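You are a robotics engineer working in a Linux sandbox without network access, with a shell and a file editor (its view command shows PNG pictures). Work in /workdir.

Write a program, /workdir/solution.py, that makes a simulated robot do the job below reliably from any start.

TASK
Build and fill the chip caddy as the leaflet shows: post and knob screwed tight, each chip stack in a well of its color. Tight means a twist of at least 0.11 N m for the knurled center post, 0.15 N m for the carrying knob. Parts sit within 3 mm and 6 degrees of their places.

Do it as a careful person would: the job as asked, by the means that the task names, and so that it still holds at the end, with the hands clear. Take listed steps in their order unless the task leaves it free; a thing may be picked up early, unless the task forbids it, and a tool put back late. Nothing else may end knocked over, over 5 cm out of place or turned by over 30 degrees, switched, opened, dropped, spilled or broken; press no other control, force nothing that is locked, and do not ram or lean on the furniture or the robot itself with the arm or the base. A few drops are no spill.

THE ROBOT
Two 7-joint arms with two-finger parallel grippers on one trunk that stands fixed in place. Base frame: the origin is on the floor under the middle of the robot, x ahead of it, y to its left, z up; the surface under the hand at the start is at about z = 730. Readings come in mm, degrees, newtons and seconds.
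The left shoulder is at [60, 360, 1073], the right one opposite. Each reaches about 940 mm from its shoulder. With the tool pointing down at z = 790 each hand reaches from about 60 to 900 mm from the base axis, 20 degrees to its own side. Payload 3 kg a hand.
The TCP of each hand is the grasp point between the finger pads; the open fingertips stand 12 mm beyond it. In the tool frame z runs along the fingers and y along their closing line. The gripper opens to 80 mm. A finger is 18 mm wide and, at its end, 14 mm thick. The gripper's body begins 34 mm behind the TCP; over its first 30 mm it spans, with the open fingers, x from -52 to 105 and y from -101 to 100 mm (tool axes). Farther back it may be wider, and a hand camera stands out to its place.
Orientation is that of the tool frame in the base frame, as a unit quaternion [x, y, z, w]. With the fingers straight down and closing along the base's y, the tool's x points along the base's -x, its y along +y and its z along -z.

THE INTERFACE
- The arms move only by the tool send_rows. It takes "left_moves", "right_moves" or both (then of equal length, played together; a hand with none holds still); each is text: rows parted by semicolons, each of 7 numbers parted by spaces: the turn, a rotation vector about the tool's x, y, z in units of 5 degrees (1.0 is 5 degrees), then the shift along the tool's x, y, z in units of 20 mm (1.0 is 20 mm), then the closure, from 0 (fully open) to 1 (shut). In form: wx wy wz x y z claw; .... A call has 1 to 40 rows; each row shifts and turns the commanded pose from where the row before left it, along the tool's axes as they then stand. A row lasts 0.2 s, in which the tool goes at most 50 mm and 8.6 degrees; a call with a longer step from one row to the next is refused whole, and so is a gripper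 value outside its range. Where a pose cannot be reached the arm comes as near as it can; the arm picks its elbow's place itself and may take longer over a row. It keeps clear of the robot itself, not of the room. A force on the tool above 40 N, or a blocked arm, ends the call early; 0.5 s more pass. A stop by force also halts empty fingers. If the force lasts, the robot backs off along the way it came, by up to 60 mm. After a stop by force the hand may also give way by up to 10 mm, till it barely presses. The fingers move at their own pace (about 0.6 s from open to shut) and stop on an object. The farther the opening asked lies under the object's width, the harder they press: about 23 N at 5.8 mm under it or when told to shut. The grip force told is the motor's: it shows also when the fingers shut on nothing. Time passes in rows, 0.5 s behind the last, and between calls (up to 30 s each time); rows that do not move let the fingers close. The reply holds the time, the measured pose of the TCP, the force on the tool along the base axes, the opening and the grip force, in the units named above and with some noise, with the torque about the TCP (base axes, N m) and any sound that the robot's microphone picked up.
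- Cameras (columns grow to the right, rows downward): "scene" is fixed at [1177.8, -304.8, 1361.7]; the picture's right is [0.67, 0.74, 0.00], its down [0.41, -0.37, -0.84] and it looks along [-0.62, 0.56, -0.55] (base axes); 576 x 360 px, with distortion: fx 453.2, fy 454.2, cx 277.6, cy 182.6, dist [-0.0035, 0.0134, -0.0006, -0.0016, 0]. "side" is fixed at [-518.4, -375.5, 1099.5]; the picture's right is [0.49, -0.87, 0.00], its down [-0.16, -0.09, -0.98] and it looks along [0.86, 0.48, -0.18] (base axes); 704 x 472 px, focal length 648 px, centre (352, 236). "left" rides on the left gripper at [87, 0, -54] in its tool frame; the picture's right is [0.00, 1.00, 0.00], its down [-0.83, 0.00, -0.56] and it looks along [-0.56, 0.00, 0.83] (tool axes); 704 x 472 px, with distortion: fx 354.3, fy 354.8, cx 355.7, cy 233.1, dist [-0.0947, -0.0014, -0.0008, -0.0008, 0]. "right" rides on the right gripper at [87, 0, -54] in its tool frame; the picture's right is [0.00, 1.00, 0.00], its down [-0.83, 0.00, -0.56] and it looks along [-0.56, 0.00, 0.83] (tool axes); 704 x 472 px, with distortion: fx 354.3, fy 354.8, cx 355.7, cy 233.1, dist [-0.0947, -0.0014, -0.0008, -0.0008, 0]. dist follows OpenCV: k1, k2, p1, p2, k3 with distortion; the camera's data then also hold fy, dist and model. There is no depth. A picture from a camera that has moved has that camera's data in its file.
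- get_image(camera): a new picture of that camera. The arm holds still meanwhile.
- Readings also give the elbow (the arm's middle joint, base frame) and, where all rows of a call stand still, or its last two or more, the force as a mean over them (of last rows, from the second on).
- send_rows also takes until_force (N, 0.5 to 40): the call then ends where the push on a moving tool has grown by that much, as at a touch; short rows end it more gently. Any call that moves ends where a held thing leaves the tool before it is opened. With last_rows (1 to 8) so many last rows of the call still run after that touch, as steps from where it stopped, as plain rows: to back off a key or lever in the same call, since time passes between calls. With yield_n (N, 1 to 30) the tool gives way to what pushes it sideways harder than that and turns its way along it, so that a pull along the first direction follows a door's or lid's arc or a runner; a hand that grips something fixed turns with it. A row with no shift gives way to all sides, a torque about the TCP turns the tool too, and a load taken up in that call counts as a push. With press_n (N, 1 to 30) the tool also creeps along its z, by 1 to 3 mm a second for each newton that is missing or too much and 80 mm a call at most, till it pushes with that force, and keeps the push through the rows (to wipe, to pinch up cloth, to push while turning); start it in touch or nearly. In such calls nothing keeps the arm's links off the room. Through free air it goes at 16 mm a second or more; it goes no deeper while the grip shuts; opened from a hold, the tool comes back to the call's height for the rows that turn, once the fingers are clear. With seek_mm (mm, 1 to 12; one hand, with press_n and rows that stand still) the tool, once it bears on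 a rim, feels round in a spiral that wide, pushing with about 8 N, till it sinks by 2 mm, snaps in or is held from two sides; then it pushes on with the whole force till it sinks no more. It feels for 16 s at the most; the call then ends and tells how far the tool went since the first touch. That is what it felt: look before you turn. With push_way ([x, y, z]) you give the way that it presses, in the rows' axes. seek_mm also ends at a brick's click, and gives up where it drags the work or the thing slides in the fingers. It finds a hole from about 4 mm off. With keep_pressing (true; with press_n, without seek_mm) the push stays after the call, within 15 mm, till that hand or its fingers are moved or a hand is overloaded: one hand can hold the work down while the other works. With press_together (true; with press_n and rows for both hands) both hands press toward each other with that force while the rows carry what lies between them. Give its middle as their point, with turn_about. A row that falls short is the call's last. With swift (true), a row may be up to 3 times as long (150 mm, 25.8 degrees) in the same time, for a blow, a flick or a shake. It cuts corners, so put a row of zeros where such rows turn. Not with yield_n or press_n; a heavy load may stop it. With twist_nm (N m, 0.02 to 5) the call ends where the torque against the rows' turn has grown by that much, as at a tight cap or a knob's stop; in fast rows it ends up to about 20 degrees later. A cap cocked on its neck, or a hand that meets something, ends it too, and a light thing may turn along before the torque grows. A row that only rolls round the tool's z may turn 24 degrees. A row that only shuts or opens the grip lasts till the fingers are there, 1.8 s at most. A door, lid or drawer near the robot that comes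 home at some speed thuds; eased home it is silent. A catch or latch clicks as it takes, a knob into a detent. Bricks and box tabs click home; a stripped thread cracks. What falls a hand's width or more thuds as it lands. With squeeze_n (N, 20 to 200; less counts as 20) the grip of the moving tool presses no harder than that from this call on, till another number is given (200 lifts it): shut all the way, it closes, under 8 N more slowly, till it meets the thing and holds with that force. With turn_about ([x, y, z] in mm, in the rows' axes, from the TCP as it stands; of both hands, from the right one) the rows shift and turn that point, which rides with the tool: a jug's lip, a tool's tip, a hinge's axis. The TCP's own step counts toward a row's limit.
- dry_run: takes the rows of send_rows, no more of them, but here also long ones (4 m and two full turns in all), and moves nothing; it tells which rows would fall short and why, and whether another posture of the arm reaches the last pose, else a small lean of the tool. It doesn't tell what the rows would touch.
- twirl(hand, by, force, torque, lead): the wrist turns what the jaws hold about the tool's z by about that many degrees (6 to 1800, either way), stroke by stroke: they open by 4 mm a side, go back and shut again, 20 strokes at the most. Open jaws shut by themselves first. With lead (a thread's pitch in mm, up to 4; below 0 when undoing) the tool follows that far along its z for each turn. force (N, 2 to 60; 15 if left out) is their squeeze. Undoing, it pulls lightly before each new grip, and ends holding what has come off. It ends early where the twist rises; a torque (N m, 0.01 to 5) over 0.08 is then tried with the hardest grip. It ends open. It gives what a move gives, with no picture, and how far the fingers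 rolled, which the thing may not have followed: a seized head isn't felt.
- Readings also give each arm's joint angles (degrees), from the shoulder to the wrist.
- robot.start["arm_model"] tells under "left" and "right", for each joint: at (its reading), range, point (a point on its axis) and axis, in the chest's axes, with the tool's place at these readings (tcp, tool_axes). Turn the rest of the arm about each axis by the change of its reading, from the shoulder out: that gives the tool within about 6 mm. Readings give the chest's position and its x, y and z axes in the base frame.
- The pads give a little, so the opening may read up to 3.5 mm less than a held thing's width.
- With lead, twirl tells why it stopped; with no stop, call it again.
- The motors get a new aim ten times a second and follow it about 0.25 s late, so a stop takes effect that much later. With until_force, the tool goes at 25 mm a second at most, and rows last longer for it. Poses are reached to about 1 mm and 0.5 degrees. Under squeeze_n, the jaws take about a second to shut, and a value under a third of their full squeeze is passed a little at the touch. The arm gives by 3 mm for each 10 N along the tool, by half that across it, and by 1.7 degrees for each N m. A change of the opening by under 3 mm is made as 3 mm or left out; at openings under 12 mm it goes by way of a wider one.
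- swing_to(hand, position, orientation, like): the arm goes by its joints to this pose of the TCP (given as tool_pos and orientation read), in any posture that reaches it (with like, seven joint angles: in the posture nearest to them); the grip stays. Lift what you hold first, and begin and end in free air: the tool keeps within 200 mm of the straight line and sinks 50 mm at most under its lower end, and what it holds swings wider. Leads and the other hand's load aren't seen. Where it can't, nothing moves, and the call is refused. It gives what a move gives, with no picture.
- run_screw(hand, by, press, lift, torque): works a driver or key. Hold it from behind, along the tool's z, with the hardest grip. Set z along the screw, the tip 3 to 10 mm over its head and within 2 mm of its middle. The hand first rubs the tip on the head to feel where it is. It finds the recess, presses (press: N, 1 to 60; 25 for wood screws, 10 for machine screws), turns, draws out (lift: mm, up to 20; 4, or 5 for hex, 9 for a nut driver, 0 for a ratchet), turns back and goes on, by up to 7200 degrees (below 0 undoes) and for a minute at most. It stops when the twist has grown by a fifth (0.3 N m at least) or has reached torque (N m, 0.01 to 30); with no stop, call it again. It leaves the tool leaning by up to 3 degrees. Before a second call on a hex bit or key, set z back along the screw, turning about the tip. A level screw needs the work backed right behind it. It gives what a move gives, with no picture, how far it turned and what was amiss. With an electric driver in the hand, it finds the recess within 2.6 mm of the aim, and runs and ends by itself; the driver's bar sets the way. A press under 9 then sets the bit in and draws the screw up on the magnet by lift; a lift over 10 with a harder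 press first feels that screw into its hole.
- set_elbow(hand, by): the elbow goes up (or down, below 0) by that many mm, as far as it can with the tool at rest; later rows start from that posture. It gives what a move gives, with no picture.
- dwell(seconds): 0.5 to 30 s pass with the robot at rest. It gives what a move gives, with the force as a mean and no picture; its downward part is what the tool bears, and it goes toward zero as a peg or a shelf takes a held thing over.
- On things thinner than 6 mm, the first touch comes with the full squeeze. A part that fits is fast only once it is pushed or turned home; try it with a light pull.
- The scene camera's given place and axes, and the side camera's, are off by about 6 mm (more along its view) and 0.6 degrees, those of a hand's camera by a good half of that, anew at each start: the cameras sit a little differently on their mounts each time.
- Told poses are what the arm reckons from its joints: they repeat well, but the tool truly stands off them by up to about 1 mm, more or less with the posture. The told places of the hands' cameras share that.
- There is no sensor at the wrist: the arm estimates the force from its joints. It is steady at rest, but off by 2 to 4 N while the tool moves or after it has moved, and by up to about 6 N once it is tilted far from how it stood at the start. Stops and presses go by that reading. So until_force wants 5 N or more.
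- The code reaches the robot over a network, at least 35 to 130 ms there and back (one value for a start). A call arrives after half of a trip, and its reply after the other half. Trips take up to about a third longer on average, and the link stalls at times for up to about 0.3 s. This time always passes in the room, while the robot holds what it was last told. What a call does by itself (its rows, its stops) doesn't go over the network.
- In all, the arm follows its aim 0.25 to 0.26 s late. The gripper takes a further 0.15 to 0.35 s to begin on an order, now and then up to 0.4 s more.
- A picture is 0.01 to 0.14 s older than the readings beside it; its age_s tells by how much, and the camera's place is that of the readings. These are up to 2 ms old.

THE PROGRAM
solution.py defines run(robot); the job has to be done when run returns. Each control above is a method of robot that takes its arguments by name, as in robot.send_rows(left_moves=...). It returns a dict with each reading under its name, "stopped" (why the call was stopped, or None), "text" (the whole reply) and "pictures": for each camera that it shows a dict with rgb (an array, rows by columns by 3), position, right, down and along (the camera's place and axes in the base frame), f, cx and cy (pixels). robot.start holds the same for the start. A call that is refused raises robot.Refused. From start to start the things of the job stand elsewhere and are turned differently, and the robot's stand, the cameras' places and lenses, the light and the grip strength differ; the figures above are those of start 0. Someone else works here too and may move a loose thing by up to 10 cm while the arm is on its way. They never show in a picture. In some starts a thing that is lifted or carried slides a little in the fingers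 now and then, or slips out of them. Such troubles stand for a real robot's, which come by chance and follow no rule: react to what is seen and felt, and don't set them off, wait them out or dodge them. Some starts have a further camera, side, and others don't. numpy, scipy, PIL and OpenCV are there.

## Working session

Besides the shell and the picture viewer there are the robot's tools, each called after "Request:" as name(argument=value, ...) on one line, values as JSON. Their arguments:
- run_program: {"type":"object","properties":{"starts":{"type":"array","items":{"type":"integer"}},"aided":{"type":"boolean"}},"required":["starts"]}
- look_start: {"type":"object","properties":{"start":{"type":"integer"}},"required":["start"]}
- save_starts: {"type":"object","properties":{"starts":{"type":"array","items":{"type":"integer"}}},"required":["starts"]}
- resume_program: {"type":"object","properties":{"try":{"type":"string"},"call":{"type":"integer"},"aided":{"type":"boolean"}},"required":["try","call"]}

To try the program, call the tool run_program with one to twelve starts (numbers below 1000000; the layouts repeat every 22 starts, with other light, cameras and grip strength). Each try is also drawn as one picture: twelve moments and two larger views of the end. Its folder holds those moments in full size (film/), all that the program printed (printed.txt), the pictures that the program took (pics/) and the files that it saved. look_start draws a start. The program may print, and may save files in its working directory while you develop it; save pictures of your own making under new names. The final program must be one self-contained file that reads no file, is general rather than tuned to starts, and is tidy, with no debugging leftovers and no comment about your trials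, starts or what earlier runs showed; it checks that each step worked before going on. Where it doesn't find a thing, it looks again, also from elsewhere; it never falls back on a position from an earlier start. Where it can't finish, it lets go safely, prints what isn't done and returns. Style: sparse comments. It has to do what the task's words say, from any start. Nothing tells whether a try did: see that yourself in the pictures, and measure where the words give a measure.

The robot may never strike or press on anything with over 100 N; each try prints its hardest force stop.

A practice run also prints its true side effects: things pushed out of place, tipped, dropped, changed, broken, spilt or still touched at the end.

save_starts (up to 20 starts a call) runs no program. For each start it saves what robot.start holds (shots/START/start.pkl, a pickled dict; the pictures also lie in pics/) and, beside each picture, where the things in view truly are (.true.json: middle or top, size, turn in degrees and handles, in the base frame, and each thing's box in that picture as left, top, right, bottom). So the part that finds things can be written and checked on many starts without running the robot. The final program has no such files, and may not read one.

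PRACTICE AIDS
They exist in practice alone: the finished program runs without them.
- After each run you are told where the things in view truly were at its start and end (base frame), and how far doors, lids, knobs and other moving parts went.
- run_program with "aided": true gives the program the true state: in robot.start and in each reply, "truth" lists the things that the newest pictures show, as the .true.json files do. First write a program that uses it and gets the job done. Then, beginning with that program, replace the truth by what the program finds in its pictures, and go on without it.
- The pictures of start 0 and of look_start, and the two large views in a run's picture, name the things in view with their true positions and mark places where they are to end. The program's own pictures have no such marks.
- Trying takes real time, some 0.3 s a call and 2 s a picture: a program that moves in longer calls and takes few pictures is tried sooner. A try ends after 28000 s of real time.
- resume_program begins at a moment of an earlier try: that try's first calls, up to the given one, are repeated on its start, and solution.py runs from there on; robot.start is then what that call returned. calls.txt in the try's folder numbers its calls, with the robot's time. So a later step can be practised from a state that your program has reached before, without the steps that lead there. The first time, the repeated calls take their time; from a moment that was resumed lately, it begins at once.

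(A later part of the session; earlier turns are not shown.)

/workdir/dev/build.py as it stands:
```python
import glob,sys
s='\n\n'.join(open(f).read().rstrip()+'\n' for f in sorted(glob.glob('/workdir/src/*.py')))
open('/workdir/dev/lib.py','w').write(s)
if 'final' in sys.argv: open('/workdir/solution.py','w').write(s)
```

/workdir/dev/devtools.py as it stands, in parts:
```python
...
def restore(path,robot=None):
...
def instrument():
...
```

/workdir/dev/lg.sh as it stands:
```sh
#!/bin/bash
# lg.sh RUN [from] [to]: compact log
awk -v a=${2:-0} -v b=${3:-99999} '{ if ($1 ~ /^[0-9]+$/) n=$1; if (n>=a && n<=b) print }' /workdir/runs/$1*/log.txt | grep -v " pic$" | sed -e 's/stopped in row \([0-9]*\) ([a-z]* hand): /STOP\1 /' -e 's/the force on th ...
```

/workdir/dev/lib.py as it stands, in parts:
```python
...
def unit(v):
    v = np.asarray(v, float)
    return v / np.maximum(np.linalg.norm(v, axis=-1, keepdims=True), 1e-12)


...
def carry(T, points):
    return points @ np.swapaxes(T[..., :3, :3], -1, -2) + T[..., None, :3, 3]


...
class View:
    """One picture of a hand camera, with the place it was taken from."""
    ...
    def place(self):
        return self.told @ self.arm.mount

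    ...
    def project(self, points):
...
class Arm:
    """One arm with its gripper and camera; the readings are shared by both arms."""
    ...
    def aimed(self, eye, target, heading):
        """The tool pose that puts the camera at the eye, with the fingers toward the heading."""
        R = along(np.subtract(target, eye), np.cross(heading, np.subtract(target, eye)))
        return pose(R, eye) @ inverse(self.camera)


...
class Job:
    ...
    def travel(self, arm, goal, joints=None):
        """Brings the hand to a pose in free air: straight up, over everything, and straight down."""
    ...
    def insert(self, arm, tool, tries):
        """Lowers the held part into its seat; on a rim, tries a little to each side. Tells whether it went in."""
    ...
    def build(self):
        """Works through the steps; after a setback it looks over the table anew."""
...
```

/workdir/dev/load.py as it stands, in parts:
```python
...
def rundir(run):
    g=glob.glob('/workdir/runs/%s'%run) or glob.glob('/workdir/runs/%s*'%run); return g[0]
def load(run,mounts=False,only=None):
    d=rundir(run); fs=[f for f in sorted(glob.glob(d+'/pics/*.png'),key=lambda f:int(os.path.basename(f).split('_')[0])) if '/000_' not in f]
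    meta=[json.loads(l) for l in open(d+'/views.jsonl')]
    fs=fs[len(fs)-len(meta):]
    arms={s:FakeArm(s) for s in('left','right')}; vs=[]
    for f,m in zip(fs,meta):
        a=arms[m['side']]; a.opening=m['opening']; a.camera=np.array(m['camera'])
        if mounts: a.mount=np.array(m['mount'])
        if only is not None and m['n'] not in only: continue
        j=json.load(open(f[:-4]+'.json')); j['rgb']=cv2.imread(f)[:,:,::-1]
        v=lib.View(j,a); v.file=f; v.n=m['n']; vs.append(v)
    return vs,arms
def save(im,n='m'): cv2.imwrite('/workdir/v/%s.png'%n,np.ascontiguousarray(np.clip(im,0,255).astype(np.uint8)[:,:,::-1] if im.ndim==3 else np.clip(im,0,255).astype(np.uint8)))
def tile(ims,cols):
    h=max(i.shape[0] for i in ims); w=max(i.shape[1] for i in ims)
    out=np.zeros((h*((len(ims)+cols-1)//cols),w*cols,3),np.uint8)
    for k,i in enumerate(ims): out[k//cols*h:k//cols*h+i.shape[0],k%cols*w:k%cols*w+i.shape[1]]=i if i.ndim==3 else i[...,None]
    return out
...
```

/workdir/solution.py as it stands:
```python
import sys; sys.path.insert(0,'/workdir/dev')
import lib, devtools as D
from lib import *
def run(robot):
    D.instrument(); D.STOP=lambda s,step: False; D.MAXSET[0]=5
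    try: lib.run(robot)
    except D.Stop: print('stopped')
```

View /workdir/runs/036_start92/film/06_521s.png

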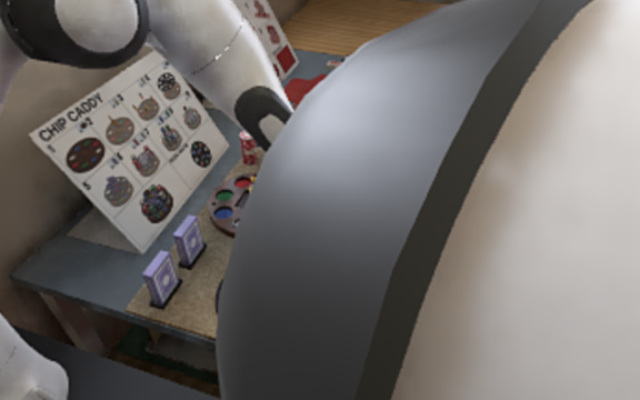

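View /workdir/runs/036_start92/film/05_378s.png

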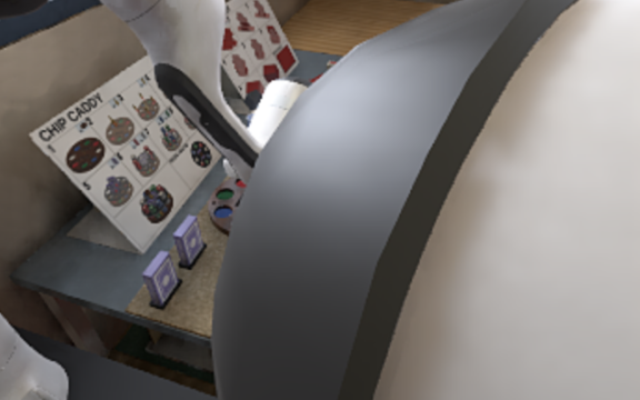

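```bash
cd /workdir/dev; export OMP_NUM_THREADS=1; cat load.py; cat > t_watch.py <<'EOF'
"""t_watch.py RUN x y z lo hi [mm]: crops round a point in all pictures that show it"""
from load import *
from lib import *
run=sys.argv[1]; P=np.array(list(map(float,sys.argv[2:5]))); lo,hi=map(int,sys.argv[5:7]); mm=float(sys.argv[7]) if len(sys.argv)>7 else 90
meta={m['n']:m for m in map(json.loads,open(rundir(run)+'/views.jsonl'))}
ims=[]
for n in sorted(meta):
    if not lo<=n<=hi: continue
    (v,),_=load(run,mounts=True,only=[n])
    v.arm.mount=np.array(meta[n]['mount'])
    px=v.project(P[None])[0]; q=(P-v.eye)@v.place[:3,:3]
    if q[2]<0 or not(10<px[0]<694 and 10<px[1]<462): continue
    r=int(mm*354/q[2]); im=cv2.copyMakeBorder(v.rgb,r,r,r,r,cv2.BORDER_CONSTANT)[int(px[1]):int(px[1])+2*r,int(px[0]):int(px[0])+2*r]
    im=cv2.resize(im,(200,200),interpolation=cv2.INTER_CUBIC); cv2.putText(im,str(n),(3,15),0,0.55,(255,255,0),2); ims.append(im)
print(len(ims)); save(tile(ims,7))
EOF
python3 t_watch.py 036_start92 830 -62 751 0 380
```

```text
import sys,glob,json,re,os
sys.path.insert(0,'/workdir/dev')
import numpy as np, cv2, lib
np.set_printoptions(suppress=True,precision=2,linewidth=170)
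class FakeArm:
    def __init__(s,side): s.side=side; s.mount=np.eye(4)
def rundir(run):
    g=glob.glob('/workdir/runs/%s'%run) or glob.glob('/workdir/runs/%s*'%run); return g[0]
def load(run,mounts=False,only=None):
    d=rundir(run); fs=[f for f in sorted(glob.glob(d+'/pics/*.png'),key=lambda f:int(os.path.basename(f).split('_')[0])) if '/000_' not in f]
    meta=[json.loads(l) for l in open(d+'/views.jsonl')]
    fs=fs[len(fs)-len(meta):]
    arms={s:FakeArm(s) for s in('left','right')}; vs=[]
    for f,m in zip(fs,meta):
        a=arms[m['side']]; a.opening=m['opening']; a.camera=np.array(m['camera'])
        if mounts: a.mount=np.array(m['mount'])
        if only is not None and m['n'] not in only: continue
        j=json.load(open(f[:-4]+'.json')); j['rgb']=cv2.imread(f)[:,:,::-1]
        v=lib.View(j,a); v.file=f; v.n=m['n']; vs.append(v)
    return vs,arms
def save(im,n='m'): cv2.imwrite('/workdir/v/%s.png'%n,np.ascontiguousarray(np.clip(im,0,255).astype(np.uint8)[:,:,::-1] if im.ndim==3 else np.clip(im,0,255).astype(np.uint8)))
def tile(ims,cols):
    h=max(i.shape[0] for i in ims); w=max(i.shape[1] for i in ims)
    out=np.zeros((h*((len(ims)+cols-1)//cols),w*cols,3),np.uint8)
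    for k,i in enumerate(ims): out[k//cols*h:k//cols*h+i.shape[0],k%cols*w:k%cols*w+i.shape[1]]=i if i.ndim==3 else i[...,None]
    return out
def truth(start):
    seen=[]
    for f in glob.glob('/workdir/shots/%d/pics/*.true.json'%(start%22)):
        for t in json.load(open(f))['things']:
            if not any(s['name']==t['name'] and s['centre']==t['centre'] for s in seen): seen.append(t)
    return seen
def heat(h,lo,hi): return cv2.applyColorMap(np.clip((np.nan_to_num(h,nan=lo)-lo)/(hi-lo)*255,0,255).astype(np.uint8),cv2.COLORMAP_TURBO)[:,:,::-1]*np.isfinite(h)[...,None].astype(np.uint8)
def overlay(v,items,s=1,col=(255,255,0)):
    im=cv2.resize(v.rgb,None,fx=s,fy=s,interpolation=cv2.INTER_CUBIC)
    for shape,T in items:
        P,_=shape.outline(lib.carry(lib.inverse(T),v.eye[None])[0])
        for u in (v.project(lib.carry(T,P))+.5)*s-.5:
            x,y=int(round(u[0])),int(round(u[1]))
            if 0<=x<im.shape[1] and 0<=y<im.shape[0]: im[y,x]=col
    return im
def crop(v,shape,T,size=200,others=(),mm=None):
    c=lib.carry(T,shape.middle[None])[0]; u=v.project(c); r=(mm or shape.size*1.25)*v.focal[0]/np.linalg.norm(c-v.eye)*1.15; s=size/2/r
    M=np.array([[s,0,size/2-u[0]*s],[0,s,size/2-u[1]*s]]); im=cv2.warpAffine(v.rgb,M,(size,size),flags=cv2.INTER_CUBIC)
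    for sh,TT,col in [(shape,T,(0,255,255))]+[(a,b,(255,0,255)) for a,b in others]:
        P,_=sh.outline(lib.carry(lib.inverse(TT),v.eye[None])[0])
        for q in v.project(lib.carry(TT,P))*s+M[:,2]:
            x,y=int(round(q[0])),int(round(q[1]))
            if 0<=x<size and 0<=y<size: im[y,x]=col
    return im
STARTS=tuple(range(22,44))
import pickle
def survey(s):
    vs,arms=load('01[23]_start%d'%s); T,arms['left'].mount,arms['right'].mount=pickle.load(open('/workdir/dev/calib.pkl','rb'))[s]
    for v in vs: v.mask_fingers()
    for a in arms.values(): a.white=lib.white_of([v for v in vs if v.arm is a],T)
    return vs,arms,T

COL=dict(brass=(255,200,0),wood=(130,70,20),black=(90,90,90),purple=(200,0,255),red=(255,0,0),green=(0,255,0),blue=(0,80,255),white=(255,255,255),mat=(60,50,20),table=(0,50,60))
def classes(v): return np.clip(sum(m[...,None]*np.array(COL[k]) for k,m in v.materials.items()),0,255).astype(np.uint8)
67
```

View /workdir/v/m.png

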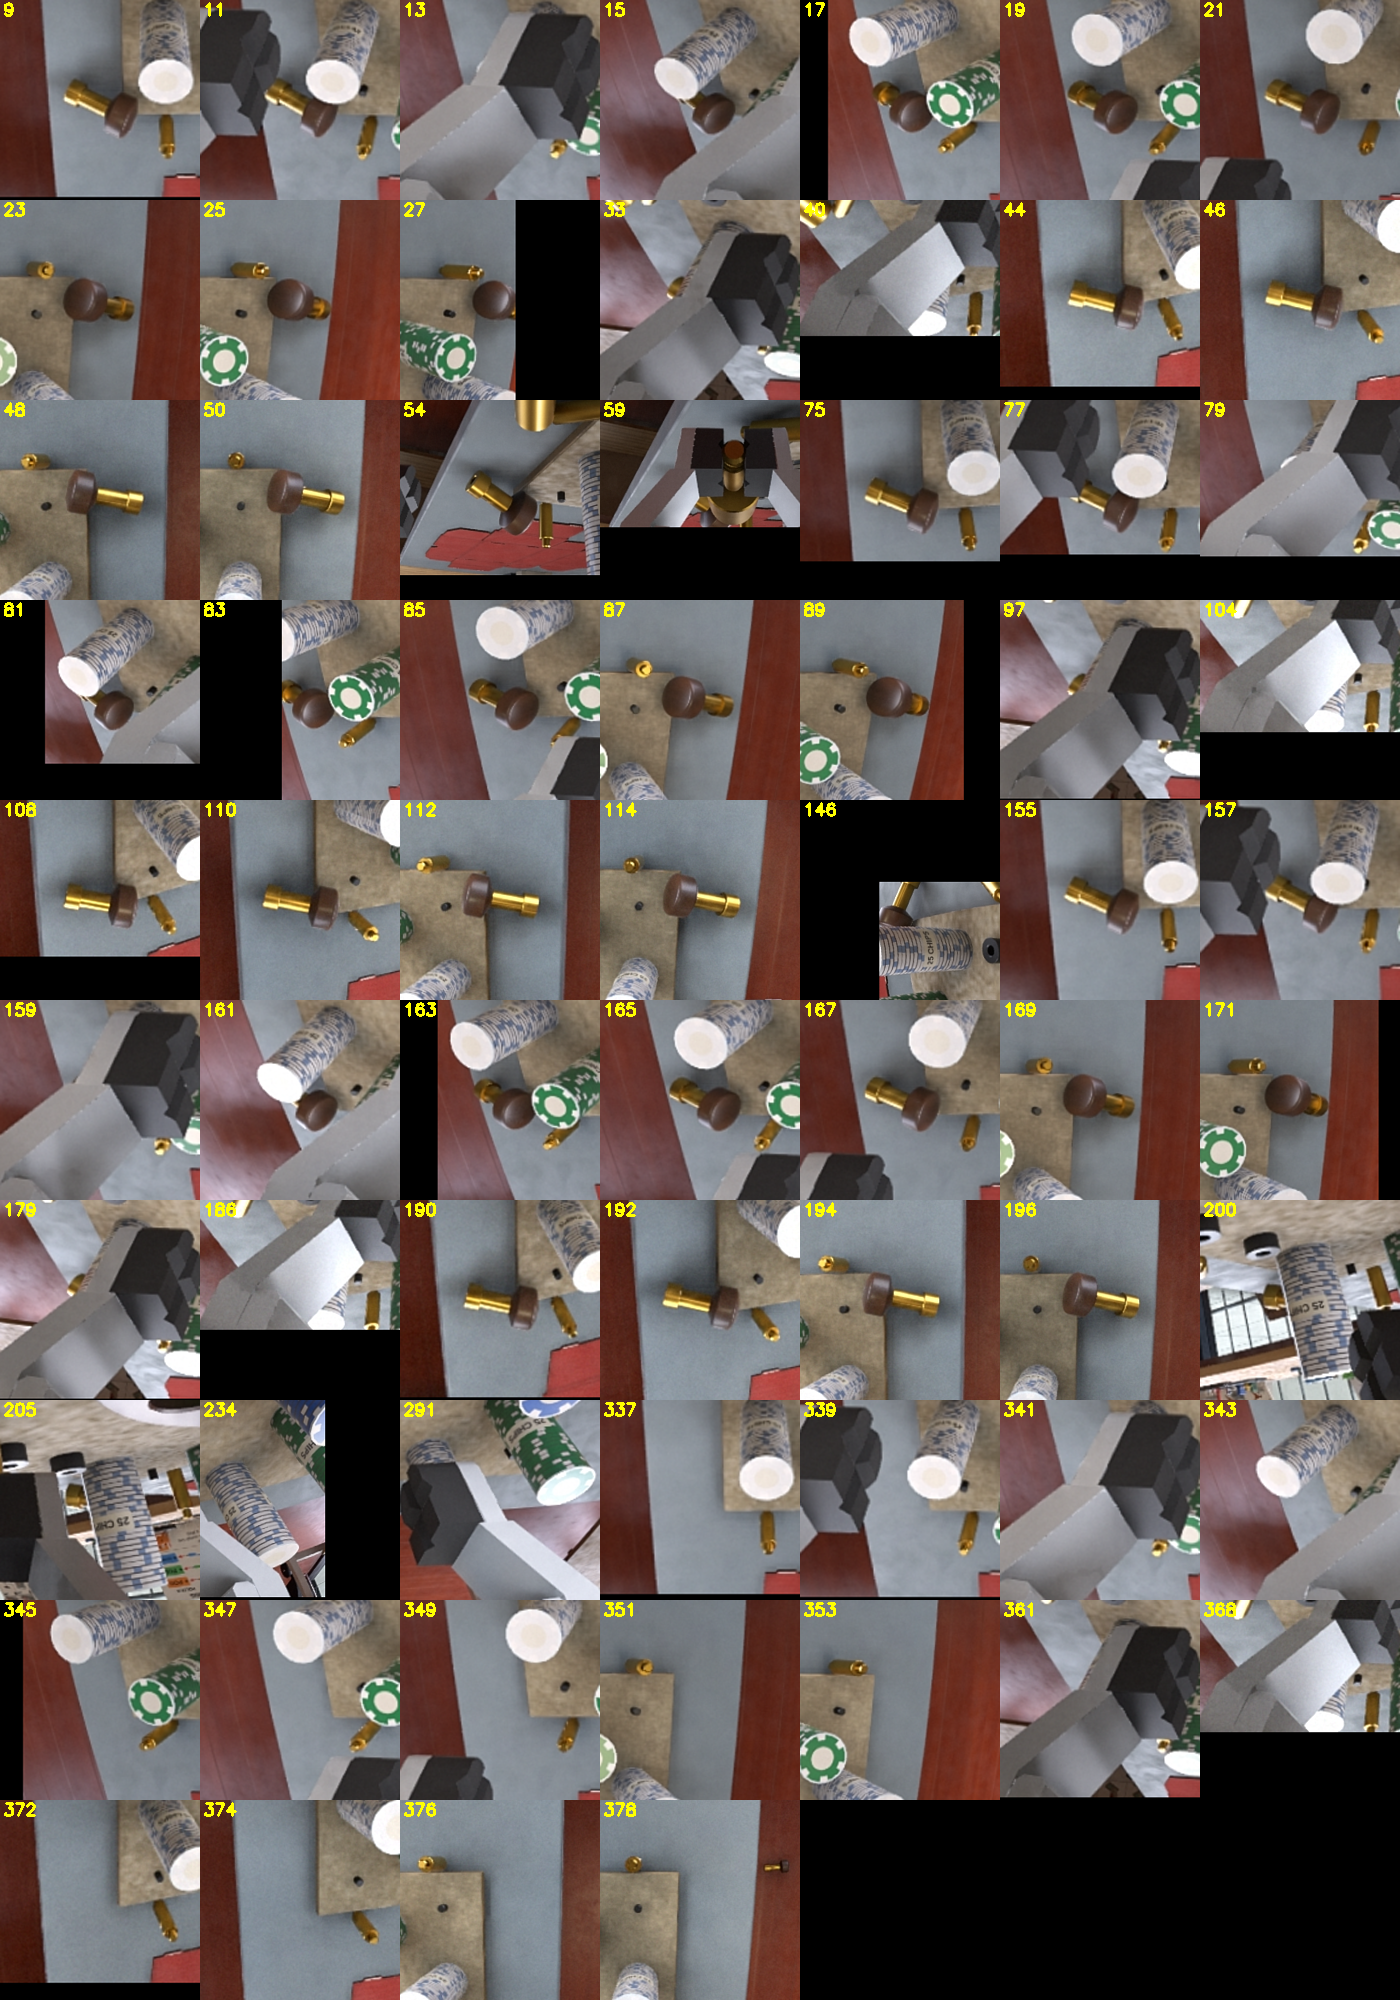

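```bash
cd /workdir/dev; export OMP_NUM_THREADS=1; cat devtools.py | head -120; ls ../runs | grep -E "^03[01]"; for r in ../runs/031*; do echo $r; tail -5 $r/calls.txt; cat $r/solution.py | head -40; cat $r/printed.txt | head; done
```

```text
import numpy as np, json, time, os, pickle, traceback
import lib
np.set_printoptions(suppress=True,precision=1,linewidth=170)
N=[0]
def log(*a):
    with open('log.txt','a') as f: print(*a,file=f)
def statics():
    d={'shape:'+k:getattr(lib,k) for k in('BASE','PLATE','POST','PILLAR','KNOB','STACK','DECK')}
    d.update({'seat:%d:%d'%(i,j):s for i,st in enumerate(lib.STEPS) for j,(_,s) in enumerate(st)}); return d
def dump(job,path):
    ids={id(v):k for k,v in statics().items()}; ids[id(job.left.robot)]='robot'
    class P(pickle.Pickler):
        def persistent_id(s,o): return ids.get(id(o))
    rd=job.left.readings; pics=rd.pop('pictures'); ter=job.terrain; job.terrain=getattr(ter,'path',None)
    if ter is not None and job.terrain is None:
        ter.path=job.terrain=os.path.abspath('ter%d.pkl'%N[0]); pickle.dump(ter,open(ter.path,'wb'))
    P(open(path,'wb')).dump((job,N[0])); rd['pictures']=pics; job.terrain=ter
def restore(path,robot=None):
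    d=statics(); d['robot']=robot
    class U(pickle.Unpickler):
        def persistent_load(s,k): return d[k]
    job,n=U(open(path,'rb')).load(); N[0]=n
    if job.terrain: job.terrain=pickle.load(open(job.terrain,'rb'))
    job.left.readings['pictures']={}
    if job.terrain and not hasattr(job.terrain,'wall'): job.terrain.wall=job.terrain.ys[np.argmax(job.terrain.fixed[300]>1100)]
    job.__dict__.setdefault('bumps',np.zeros((0,3)))
    for p in job.parts: p.place=lib.pose(lib.Rotation.from_matrix(p.place[:3,:3]).as_matrix(),p.place[:3,3])
    for p in job.parts: p.__dict__.setdefault('dropped',False)
    if robot: job.left.readings.update(robot.start)
    return job
def six(T): return np.r_[T[:3,3],lib.rotation_vector(T[:3,:3])]
TRUTH=[]
def instrument():
    orig=lib.Arm.call
    def call(s,control,**a):
        t=time.time(); err=None; r=s.readings
        try: st=orig(s,control,**a)
        except lib.Trouble as e:
            err=e; st=str(e)
        if err is None or 'refused' not in st: N[0]+=1
        o={k:v for k,v in a.items() if not k.endswith('_moves') and k not in('like','orientation','hand','position','camera')}
        n=sum(v.count(';')+1 for k,v in a.items() if k.endswith('_moves'))
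        if control=='get_image':
            if 'truth' in r: TRUTH[:]=r['truth']
            with open('views.jsonl','a') as f: f.write(json.dumps(dict(n=N[0],side=s.side,opening=s.opening,camera=s.camera.tolist(),mount=s.mount.tolist(),white=None if s.white is None else s.white.tolist(),truth=r.get('truth')))+'\n')
            log(f" {N[0]} {s.side[0]} pic")
        else:
            extra=[x[:150] for x in r['text'].split('\n') if x and not x.startswith(('left_','right_','chest','time','left joints','right joints','stopped','truth'))]
            log(f" {N[0]} {s.side[0]} {control[:5]} n{n} {o or ''} t{r['time']:.0f} p={np.array(s.reading('tool_pos'))} {'' if 'until_force' in a or 'press_n' in a or 'squeeze_n' in a or n==1 else 'e=%s q=%s '%(np.rint(s.reading('elbow')).astype(int),np.rint(s.joints).astype(int))}F={s.reading('ft_force')} {'Tz=%s '%s.reading('torque')[2] if 'press_n' in a or 'squeeze_n' in a else ''}w={s.opening}/{s.reading('grip_force')} {(st or '')[:75]} {extra or ''} ({time.time()-t:.0f}s)")
        if err: raise err
        return st
    lib.Arm.call=call
    pic=lib.Arm.picture
    def picture(s):
        v=pic(s); v.n=N[0]; return v
    lib.Arm.picture=picture
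    def note(kind,p,views,before,ok,others):
        tr=[np.array(x['centre'])-p.centre for x in TRUTH if 'centre' in x and x['name'].split()[-1]==p.name.split()[-1] or x['name']=='caddy base'==p.name]
        e=min(tr,key=np.linalg.norm) if tr else ''
        col=lib.colouring(p,views,others) if views and all(v.arm.white is not None for v in views) else -1
        if len(views)<6 or not ok: log(f"   {kind} {p.name} {ok} q{p.quality:.2f} col{col:.2f} c={p.centre} tilt{p.tilt:.1f} moved={p.centre-lib.carry(before,p.shape.middle[None])[0]} {p.offset(before)[1]:.1f}deg err={e}")
        with open('fits.jsonl','a') as f: f.write(json.dumps(dict(kind=kind,name=p.name,views=[v.n for v in views],place=p.place.tolist(),before=before.tolist(),q=p.quality))+'\n')
    J=lib.Job
    def wrap(name,fn):
        o=getattr(J,name); setattr(J,name,lambda s,*a,**k:fn(o,s,*a,**k))
    def is_there(o,s,p,views,d):
        b=p.place; ok=o(s,p,views,d); note('there',p,views,b,ok,s.parts); return ok
    def is_seated(o,s,p,views):
        b=s.base.place@p.seat; ok=o(s,p,views); note('seated',p,views,b,ok,s.parts); return ok
    def track_caddy(o,s,views,d):
        p=s.guide; b=p.place; ok=o(s,views,d); note('caddy',p,views,b,ok,s.parts); return ok
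    def track_load(o,s,view,*a):
        p=view.arm.load; b=p.place; o(s,view,*a); note('load',p,[view],b,True,s.parts)
    def take(o,s,t):
        g=t.grasp
        log(f"TAKE {t.part.name} {t.part.centre} tilt{t.part.tilt:.0f} {t.arm.side} cost{t.cost:.1f} lean{lib.angle_about(lib.Y,-lib.UP,g[:3,2]):.0f} h{(g@[0,0,3.5,1])[2]:.0f} tilts {lib.angle(t.pick[:3,2],-lib.UP):.0f}/{lib.angle(t.put[:3,2],-lib.UP):.0f} -> {'seat' if t.target.seat is not None else 'spot'} {t.target.centre}")
        return o(s,t)
    td=lib.Arm.touch_down; H=[]
    def touch_down(s,*a):
        h=td(s,*a); H.append(h); log(f"   touch {h:.1f}"); return h
    lib.Arm.touch_down=touch_down
    def insert(o,s,arm,tool,*a):
        H.clear(); ok=o(s,arm,tool,*a); log(f"   LOWER {ok} off={arm.pose[:3,3]-tool[:3,3]} {np.array(H)}"); return ok
    def advance(o,s,step):
        dump(s,'ck%d.pkl'%N[0]); log('CHECKPOINT',N[0],'clock %.0f'%(time.time()-T0))
        if STOP(s,step): raise Stop
        try: return o(s,step)
        except (lib.Trouble,ValueError) as e:
            log('TROUBLE',e,[(f.name,f.lineno) for f in traceback.extract_tb(e.__traceback__) if 'lib' in f.filename]); raise
    def survey(o,s):
        try: o(s); log('SURVEY',N[0],'missing',[n for n in lib.KINDS if s.missing(n)],'seated',sum(p.seat is not None for p in s.parts))
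        except (lib.Trouble,ValueError) as e:
            log('TROUBLE survey',e,[(f.name,f.lineno) for f in traceback.extract_tb(e.__traceback__) if 'lib' in f.filename]); raise
    def withdraw(o,s,arm):
        if s.setbacks>MAXSET[0]: raise Stop
        return o(s,arm)
    for k,f in dict(is_there=is_there,is_seated=is_seated,track_caddy=track_caddy,track_load=track_load,take=take,insert=insert,advance=advance,survey=survey,withdraw=withdraw).items(): wrap(k,f)
class Stop(Exception): pass
T0=time.time(); MAXSET=[3]
def STOP(s,step): return False
030_start48
031_start48
../runs/031_start48
106 204.2 s get_image
107 208.7 s dwell
108 208.8 s get_image
109 213.3 s dwell
110 213.4 s get_image
import cv2, numpy as np
def run(robot):
    ims=[]
    for k in range(20):
        t=robot.dwell(seconds=4)['time']
        s=robot.get_image(camera='scene')['pictures']['scene']['rgb']
        im=np.ascontiguousarray(cv2.resize(s[250:360,200:330],None,fx=2,fy=2)); cv2.putText(im,'%.0f'%t,(3,15),0,.5,(255,255,0),1); ims.append(im)
    cv2.imwrite('watch.png',np.vstack([np.hstack(ims[i:i+5]) for i in range(0,20,5)])[:,:,::-1])
```

```bash
cd /workdir/dev; export OMP_NUM_THREADS=1; python3 - <<'EOF'
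from load import *
from lib import *
for run in ('036_start92','029_start48'):
    print(run)
    for l in open(rundir(run)+'/fits.jsonl'):
        f=json.loads(l)
        if f['name']=='knob':
            T=np.array(f['place']); print(f['views'][-1], T[:3,3], carry(T,np.array([[0,0,53.]]))[0], f.get('quality'))
EOF
grep -E "^(TAKE|TROUBLE|SURVEY)" ../runs/029_start48/log.txt | head -40
```

```text
036_start92
114 [823.76 -91.12 740.34] [834.83 -42.74 758.94] None
196 [823.65 -91.3  740.35] [835.   -42.95 758.87] None
378 [823.72 -91.29 740.37] [835.03 -42.87 758.7 ] None
943 [577.01 189.29 823.53] [579.53 195.01 876.16] None
029_start48
246 [824.22 -91.25 740.06] [835.54 -42.75 758.18] None
703 [581.46 202.68 822.44] [583.22 197.88 875.2 ] None
751 [583.59 200.55 822.59] [582.93 196.31 875.41] None
TAKE post [671.1 -97.8 741.7] tilt90 left cost9.8 lean75 h58 tilts 15/75 -> seat [582.9 196.  793.5]
TAKE pillar [581.   24.  764.5] tilt0 left cost0.8 lean0 h34 tilts 0/0 -> seat [496.3 157.3 778. ]
TAKE pillar [544.8 -40.7 764.5] tilt0 left cost1.1 lean0 h34 tilts 0/0 -> seat [544.  282.8 778. ]
TAKE white stack [745.5  -5.7 780.5] tilt0 left cost1.8 lean15 h54 tilts 15/15 -> spot [524.   48.  780.5]
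TROUBLE the knob is no longer where it was ['advance', 'take', 'reach_for', 'check_surroundings']
TAKE white stack [745.8  -5.9 780.5] tilt0 left cost2.2 lean0 h76 tilts 0/0 -> spot [308.  -84.  771.5]
TAKE pillar [862.3  -0.3 755.5] tilt0 right cost11.9 lean58 h37 tilts 58/58 -> seat [621.7 109.6 778.4]
TAKE pillar [687.4 -63.4 736.8] tilt90 right cost17.9 lean-45 h37 tilts 45/45 -> spot [548.  -24.  764.5]
TAKE pillar [686.7 -65.8 737.9] tilt94 left cost15.3 lean-100 h37 tilts 6/10 -> spot [536.   36.  745.7]
TAKE pillar [538.2  33.5 745.8] tilt90 right cost8.1 lean64 h34 tilts 26/64 -> spot [548.  -24.  764.5]
TAKE pillar [550.5 -22.8 764.8] tilt5 left cost2.3 lean0 h34 tilts 5/0 -> seat [669.4 235.4 778.6]
TAKE plate [366.4  66.4 751. ] tilt0 left cost1.8 lean0 h16 tilts 0/0 -> seat [583.1 196.  807.3]
TROUBLE the plate slipped out of the hand ['advance', 'put', 'travel', 'go', 'move', 'send', 'call']
TAKE plate [366.4  65.3 751. ] tilt0 left cost1.9 lean0 h16 tilts 0/0 -> seat [582.9 196.2 807.8]
TAKE deck [405.7 259.5 783.5] tilt0 left cost2.9 lean0 h75 tilts 30/30 -> seat [582.2 226.4 794.9]
TAKE deck [307.4 258.6 783.5] tilt0 right cost4.3 lean0 h68 tilts 0/0 -> seat [584.2 166.6 795. ]
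TAKE white stack [307.8 -83.4 771.5] tilt0 left cost1.0 lean0 h70 tilts 0/0 -> seat [660.5 198.3 792.5]
TAKE red stack [745.5 285.3 780.5] tilt0 left cost1.1 lean0 h70 tilts 0/0 -> seat [530.3 139.7 791.7]
TAKE white stack [819.2 213.6 780.5] tilt0 left cost2.2 lean0 h70 tilts 0/0 -> seat [505.4 194.5 792.2]
TAKE red stack [917.1 132.3 749.5] tilt90 left cost14.1 lean-64 h64 tilts 27/64 -> spot [344.   12.  780.5]
TAKE red stack [344.8  12.5 780.5] tilt0 left cost1.5 lean0 h70 tilts 0/0 -> seat [636.7 253.7 792.2]
TAKE blue stack [746.8 141.3 780.5] tilt0 left cost1.8 lean0 h76 tilts 0/0 -> seat [641.2 144.1 792.1]
TAKE green stack [746.1 213.4 780.5] tilt0 left cost1.6 lean0 h76 tilts 0/0 -> seat [581.4 275.2 791.8]
TAKE blue stack [828.5 304.1 780.5] tilt0 left cost3.4 lean0 h76 tilts 0/0 -> seat [526.7 250.2 791.9]
TAKE green stack [796.4  55.6 780.5] tilt0 left cost5.7 lean15 h76 tilts 15/15 -> seat [585.9 118.8 791.8]
TROUBLE the knob was not found ['advance']
TROUBLE the knob was not found ['advance']
TROUBLE the knob was not found ['advance']
```

```bash
cd /workdir/dev; export OMP_NUM_THREADS=1; grep -nE "^(TAKE|TROUBLE|SURVEY|CHECK)" ../runs/029_start48/log.txt | head -14;  W=150 ./lg.sh 029_start48 150 215 | cut -c1-150; head -3 ../runs/031_start48/calls.txt; cat ../runs/030_start48/solution.py | head -30; tail -3 ../runs/030_start48/calls.txt; python3 t_watch.py 029_start48 830 -62 751 44 260
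```

```text
52:CHECKPOINT 50 clock 136
53:TAKE post [671.1 -97.8 741.7] tilt90 left cost9.8 lean75 h58 tilts 15/75 -> seat [582.9 196.  793.5]
81:CHECKPOINT 70 clock 222
169:CHECKPOINT 154 clock 508
170:TAKE pillar [581.   24.  764.5] tilt0 left cost0.8 lean0 h34 tilts 0/0 -> seat [496.3 157.3 778. ]
202:CHECKPOINT 176 clock 558
203:TAKE pillar [544.8 -40.7 764.5] tilt0 left cost1.1 lean0 h34 tilts 0/0 -> seat [544.  282.8 778. ]
229:CHECKPOINT 194 clock 607
230:TAKE white stack [745.5  -5.7 780.5] tilt0 left cost1.8 lean15 h54 tilts 15/15 -> spot [524.   48.  780.5]
236:TROUBLE the knob is no longer where it was ['advance', 'take', 'reach_for', 'check_surroundings']
286:CHECKPOINT 246 clock 761
287:TAKE white stack [745.8  -5.9 780.5] tilt0 left cost2.2 lean0 h76 tilts 0/0 -> spot [308.  -84.  771.5]
311:CHECKPOINT 264 clock 839
312:TAKE pillar [862.3  -0.3 755.5] tilt0 right cost11.9 lean58 h37 tilts 58/58 -> seat [621.7 109.6 778.4]
 151 l swing n0 t247 p=[583.3 196.1 923.2] F=[0.0, 0.8, -0.5] w=80.0/0.1 (4s)
 153 l swing n0 t250 p=[583.4 196.6 923.5] F=[-0.1, -0.3, 0.0] w=80.0/0.1 (4s)
 caddy base True q0.82 col0.51 c=[583. 196.1 755.2] tilt0.0 moved=[-0.7 0.2 -0.6] 0.0deg err=
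 seated post True q0.81 col0.81 c=[583.1 196.2 794.3] tilt0.2 moved=[0.1 0.1 1.2] 0.2deg err=
CHECKPOINT 154 clock 508
TAKE pillar [581. 24. 764.5] tilt0 left cost0.8 lean0 h34 tilts 0/0 -> seat [496.3 157.3 778. ]
 155 l swing n0 t255 p=[580.5 24.2 854.8] F=[-0.7, 0.9, 0.2] w=80.0/0.0 (4s)
 156 l n1 t256 p=[581.1 23.8 846.8] F=[-1.3, 0.0, 1.3] w=80.0/0.1 (1s)
 there pillar True q0.90 col0.92 c=[582.1 23.5 764.5] tilt0.0 moved=[ 1.1 -0.5 0. ] 0.0deg err=
 158 l n1 t257 p=[582.6 23.7 846.8] F=[-0.7, 0.0, -0.5] w=23.2/0.0 (1s)
 159 l n20 U t262 p=[582.5 23.3 775.9] F=[-1.0, 0.3, 0.5] w=23.2/0.1 (4s)
 160 l n1 t263 p=[582.4 23.2 776. ] F=[-0.9, 0.0, 0.5] w=13.2/25.1 (3s)
 161 l n4 t264 p=[582.4 23.6 810.6] F=[-1.0, -0.3, -2.3] w=12.5/24.7 (3s)
 load pillar True q0.84 col0.92 c=[584.1 23.2 787.6] tilt0.5 moved=[ 2. -0.7 -11.5] 0.5deg err=
 163 l n2 t265 p=[581.7 23.3 855.4] F=[0.1, -1.2, -1.7] w=12.5/25.3 (2s)
 164 l swing n0 t267 p=[496.1 157.7 854.9] F=[-0.4, -0.7, -0.1] w=12.5/25.1 (3s)
 165 l n2 t268 p=[496.1 156.9 816.9] F=[-1.4, -0.3, 0.4] w=12.5/24.8 (2s)
 load pillar True q0.90 col0.70 c=[498. 156.6 791. ] tilt3.5 moved=[ 0.3 0.5 -2.9] 2.8deg err=
 caddy base True q0.83 col0.51 c=[583.1 196. 755.3] tilt0.0 moved=[ 0.1 -0.1 0.2] 0.0deg err=
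 167 l n2 t270 p=[495.8 156.6 854.5] F=[-0.6, -0.5, -2.3] w=12.5/24.9 (2s)
 168 l swing n0 t271 p=[493.5 159.5 854.9] F=[-1.5, -0.9, -1.4] w=12.5/24.6 (2s)
 169 l n2 t272 p=[493.1 159. 831.1] F=[-0.8, 0.4, -0.5] w=12.5/24.9 (1s)
 load pillar True q0.89 col0.79 c=[495.8 158.1 804.9] tilt0.1 moved=[-0.3 0.9 -0.5] 0.1deg err=
 caddy base True q0.80 col0.42 c=[582.9 196.1 755.2] tilt0.0 moved=[-0.2 0.1 -0.1] 0.0deg err=
 171 l n1 t272 p=[493.8 158.6 815.1] F=[-0.8, -0.9, -0.1] w=12.5/24.5 (1s)
 172 l n10 U t275 p=[493.3 158.4 806.3] F=[-0.8, -1.2, 0.4] w=12.5/25.2 STOP8 touch (4s)
 LOWER True off=[-0.4 -0.6 2.2]
 173 l n1 t276 p=[493.4 158.3 806.3] F=[-0.9, 0.5, -0.4] w=18.5/0.1 (2s)
 174 l n5 t277 p=[493.4 159. 876. ] F=[-1.5, -1.4, -1.5] w=18.5/0.0 (3s)
 175 l n1 t279 p=[493.3 158.6 876.1] F=[-1.8, -1.4, -1.3] w=80.0/0.1 (2s)
 caddy base True q0.81 col0.38 c=[582.6 196.1 755.2] tilt0.0 moved=[-0.3 -0. -0. ] 0.0deg err=
 seated pillar True q0.76 col0.53 c=[495.8 157.1 777.5] tilt0.9 moved=[-0. -0.2 -0.5] 0.9deg err=
CHECKPOINT 176 clock 558
TAKE pillar [544.8 -40.7 764.5] tilt0 left cost1.1 lean0 h34 tilts 0/0 -> seat [544. 282.8 778. ]
 177 l swing n0 t283 p=[544.4 -40.6 855.1] F=[-0.8, 1.3, -0.3] w=80.0/0.1 (4s)
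 178 l n1 t284 p=[545.4 -40.9 846.3] F=[-1.4, -0.1, 0.1] w=80.0/0.0 (1s)
 there pillar True q0.84 col0.91 c=[545.7 -41.7 764.5] tilt0.0 moved=[ 0.9 -0.9 0. ] 0.0deg err=
 180 l n1 t285 p=[545.7 -41.5 847. ] F=[-1.1, 0.6, -0.7] w=23.5/0.1 (1s)
 181 l n20 U t290 p=[545.2 -41.7 775.1] F=[-0.5, 0.6, 0.2] w=23.5/0.1 (4s)
 182 l n1 t291 p=[545.2 -41.6 775. ] F=[-1.2, 1.0, 0.8] w=13.2/24.6 (3s)
 183 l n4 t292 p=[545.1 -42.2 809.6] F=[-0.1, -0.2, -1.6] w=13.2/25.1 (4s)
 load pillar True q0.87 col0.90 c=[545.3 -42.1 798.5] tilt2.0 moved=[-0.3 0.2 -0.7] 2.0deg err=
 185 l n4 t294 p=[545.1 -41.4 910.2] F=[-1.8, 0.1, -2.0] w=13.2/25.0 (3s)
 186 l swing n0 t296 p=[544.1 283.3 909.9] F=[-0.1, -0.7, 0.3] w=13.2/25.4 (5s)
 187 l n5 t298 p=[543.6 282.4 816.7] F=[-1.6, -0.1, -0.7] w=13.2/24.9 (3s)
 load pillar True q0.82 col0.92 c=[543.7 283.4 805.4] tilt2.9 moved=[-0.7 0.7 -0.2] 0.7deg err=
 caddy base True q0.73 col0.68 c=[583.1 196.2 755.3] tilt0.0 moved=[0.5 0.1 0.1] 0.0deg err=
 189 l n1 t299 p=[543.2 282.2 801. ] F=[-0.8, 0.3, -0.6] w=13.2/25.1 (2s)
 190 l n10 U t301 p=[543.1 281.5 789.1] F=[-1.1, -0.5, 1.5] w=13.2/25.5 STOP9 touch (6s)
 LOWER True off=[ 0.1 -0.7 -0.1]
 191 l n1 t302 p=[542.8 282.4 788.9] F=[-0.8, -0.8, -0.2] w=19.2/0.0 (2s)
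 192 l n5 t304 p=[543.1 282.3 858.9] F=[-0.6, 0.1, -0.8] w=19.2/0.0 (2s)
 193 l n1 t305 p=[543.1 282.1 858.9] F=[-0.5, 0.1, -0.9] w=80.0/0.0 (1s)
 caddy base True q0.81 col0.67 c=[582.9 196.1 755.4] tilt0.0 moved=[-0.2 -0.1 0.2] 0.0deg err=
 seated pillar True q0.84 col0.90 c=[543.9 283.1 776.8] tilt0.5 moved=[-0.2 0.3 -1.5] 0.5deg err=
CHECKPOINT 194 clock 607
TAKE white stack [745.5 -5.7 780.5] tilt0 left cost1.8 lean15 h54 tilts 15/15 -> spot [524. 48. 780.5]
 195 l n1 t323 p=[542.8 283.4 879.7] F=[0.1, 0.0, -1.7] w=80.0/0.2 (13s)
 196 l swing n0 t325 p=[744.2 -5.7 880.1] F=[-1.4, -0.5, 0.2] w=80.0/0.1 (4s)
 197 l n1 t326 p=[744.6 -5.7 867.3] F=[-1.3, -0.9, -0.4] w=80.0/0.1 (1s)
 there white stack True q0.89 col0.54 c=[746.3 -5.9 780.5] tilt0.0 moved=[ 0.8 -0.3 -0. ] 0.0deg err=
TROUBLE the knob is no longer where it was ['advance', 'take', 'reach_for', 'check_surroundings']
 199 l n5 t328 p=[745.3 -5.8 928.9] F=[-1.0, -1.5, -1.5] w=80.0/0.1 (2s)
 200 l swing n0 t332 p=[ 395.6 306. 1035.4] F=[-0.2, 0.7, 0.6] w=80.0/0.2 (4s)
 202 l swing n0 t333 p=[ 394.9 175.6 1035.9] F=[0.1, 1.2, 0.0] w=80.0/0.0 (1s)
 204 l swing n0 t334 p=[ 395.5 46.1 1035.4] F=[0.3, 1.6, -0.7] w=80.0/0.0 (1s)
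 206 l swing n0 t337 p=[ 565.3 -43.9 1036. ] F=[-0.9, 1.1, 0.0] w=80.0/0.1 (3s)
 208 l swing n0 t338 p=[ 564.9 76. 1035.1] F=[-0.3, 1.2, -0.5] w=80.0/0.0 (1s)
 210 l swing n0 t340 p=[ 566. 194.6 1035.9] F=[-0.1, 0.6, 0.1] w=80.0/0.1 (2s)
 212 l swing n0 t342 p=[ 565.8 316. 1035.6] F=[0.4, 0.4, -0.4] w=80.0/0.2 (1s)
 214 l swing n0 t345 p=[ 725.6 306.2 1035.1] F=[-1.1, 0.7, 0.1] w=80.0/0.1 (3s)
1 1.9 s swing_to
2 3.4 s swing_to
3 3.4 s get_image
import cv2, numpy as np
def run(robot):
    ims=[]
    for k in range(20):
        r=robot.get_image(camera='left'); a=r['pictures']['left']['rgb']
        s=robot.get_image(camera='scene')['pictures']['scene']['rgb']
        im=np.ascontiguousarray(cv2.resize(s[250:360,200:330],None,fx=2,fy=2)); cv2.putText(im,'%.0f'%r['time'],(3,15),0,.5,(255,255,0),1); ims.append(im)
        robot.dwell(seconds=4)
    cv2.imwrite('watch.png',np.vstack([np.hstack(ims[i:i+5]) for i in range(0,20,5)])[:,:,::-1])
70 121.5 s get_image
71 121.6 s get_image
72 121.7 s get_image
26
```

View /workdir/v/m.png

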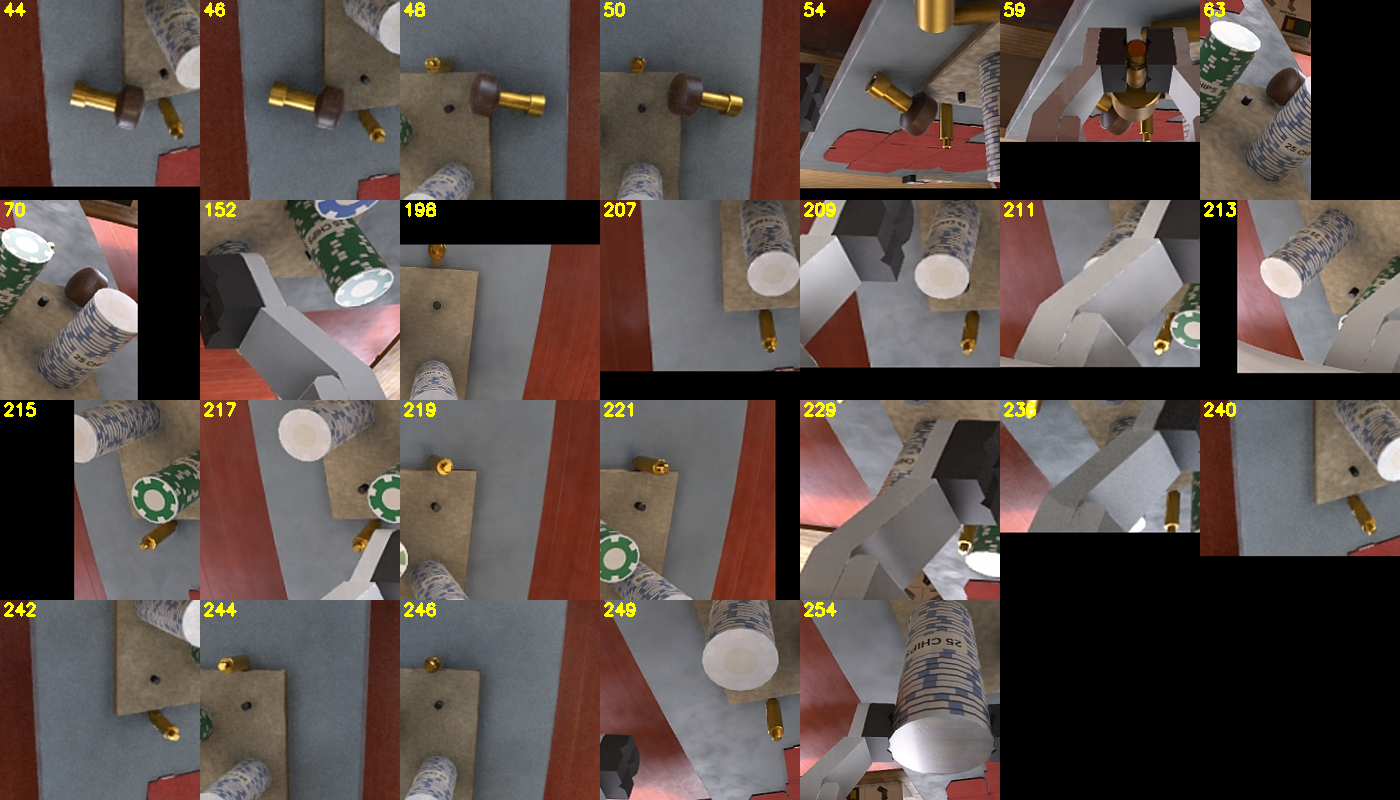

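```bash
cd /workdir; cat dev/res.sh; cat dev/full.sh; cat dev/resume_t.py; cat runs/036_start92/pics/000_scene.json | head -c 900
```

```text
#!/bin/bash
# res.sh RUN CK [maxset] [stopexpr]: solution.py resumes from that checkpoint (or runs the whole job from a fresh start)
d=$(ls -d /workdir/runs/$1*)
cat > /workdir/solution.py <<F
import sys; sys.path.insert(0,'/workdir/dev')
import lib, devtools as D
from lib import *
def run(robot):
    D.instrument()
    if robot.start['time']>0:
        D.STOP=lambda s,step: ${4:-False}
        job=D.restore('$d/ck$2.pkl',robot); D.MAXSET[0]=job.setbacks+${3:-1}
    else: job=Job(robot); D.MAXSET[0]=4
    try: job.finish()
    except D.Stop: print('stopped')
F
cd /workdir; python3 dev/build.py
#!/bin/bash
# full.sh [maxset] [stopexpr]: solution.py runs the whole job with logging
cat > /workdir/solution.py <<F
import sys; sys.path.insert(0,'/workdir/dev')
import lib, devtools as D
from lib import *
def run(robot):
    D.instrument(); D.STOP=lambda s,step: ${2:-False}; D.MAXSET[0]=${1:-4}
    try: lib.run(robot)
    except D.Stop: print('stopped')
F
cd /workdir; python3 dev/build.py
import sys; sys.path.insert(0,'/workdir/dev')
import lib, devtools as D
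from lib import *
def run(robot):
    D.instrument(); D.MAXSET[0]=1
    job=D.restore('/workdir/runs/014_start22/ck71.pkl',robot)
    try: job.build()
    except D.Stop: print('stopped')
{"position": [-60.2, -136.5, 1392.3], "right": [0.314, -0.9494, 0.0], "down": [-0.6283, -0.2078, -0.7497], "along": [0.7117, 0.2354, -0.6618], "f": 378.1, "cx": 277.6, "cy": 182.6, "fy": 379.0, "dist": [-0.0035, 0.0134, -0.0006, -0.0016, 0], "model": "radial", "age_s": 0.029}
```

View /workdir/runs/036_start92/pics/000_scene.png

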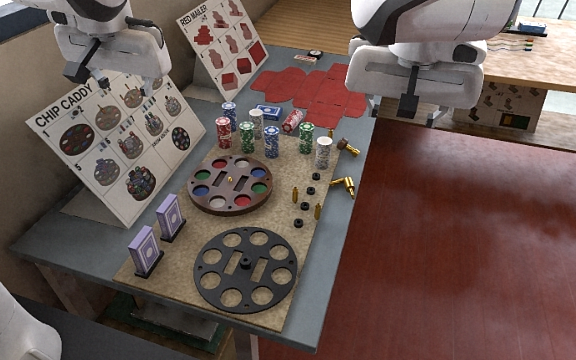

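```bash
cd /workdir; python3 dev/build.py; cat > solution.py <<'EOF'
import sys; sys.path.insert(0,'/workdir/dev')
import lib, devtools as D
from lib import *
def run(robot):
    D.instrument()
    job=D.restore('/workdir/runs/036_start92/ck230.pkl',robot); D.MAXSET[0]=job.setbacks
    D.STOP=lambda s,step: sum(p.name=='pillar' and p.seat is not None for p in s.parts)>=2
    P=np.array([830,-62,751.])
    job.travel(job.right, job.right.aimed((740,-300,980),P,unit((0.3,1,0))))
    Job.make_room_for=lambda s,arm: None
    ims=[]; orig=lib.Arm.call; count=[0]
    def call(s,control,**a):
        try: return orig(s,control,**a)
        finally:
            count[0]+=1
            if control!='get_image' and (count[0]%3==0 or 'press_n' in a):
                r=robot.get_image(camera='right'); v=View(r['pictures']['right'],job.right)
                x,y=np.rint(v.project(P[None])[0]).astype(int); k=100
                im=cv2.copyMakeBorder(v.rgb,k,k,k,k,0)[y:y+2*k,x:x+2*k].copy()
                cv2.putText(im,'%d t%.0f'%(D.N[0],r['time']),(3,15),0,.5,(255,255,0),2); ims.append(im)
                pad=ims+[0*im]*(-len(ims)%8)
                cv2.imwrite('watch.png',np.vstack([np.hstack(pad[i:i+8]) for i in range(0,len(pad),8)])[:,:,::-1])
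    lib.Arm.call=call
    try: job.build()
    except D.Stop: print('stopped')
EOF
```

```text
(no output)
```

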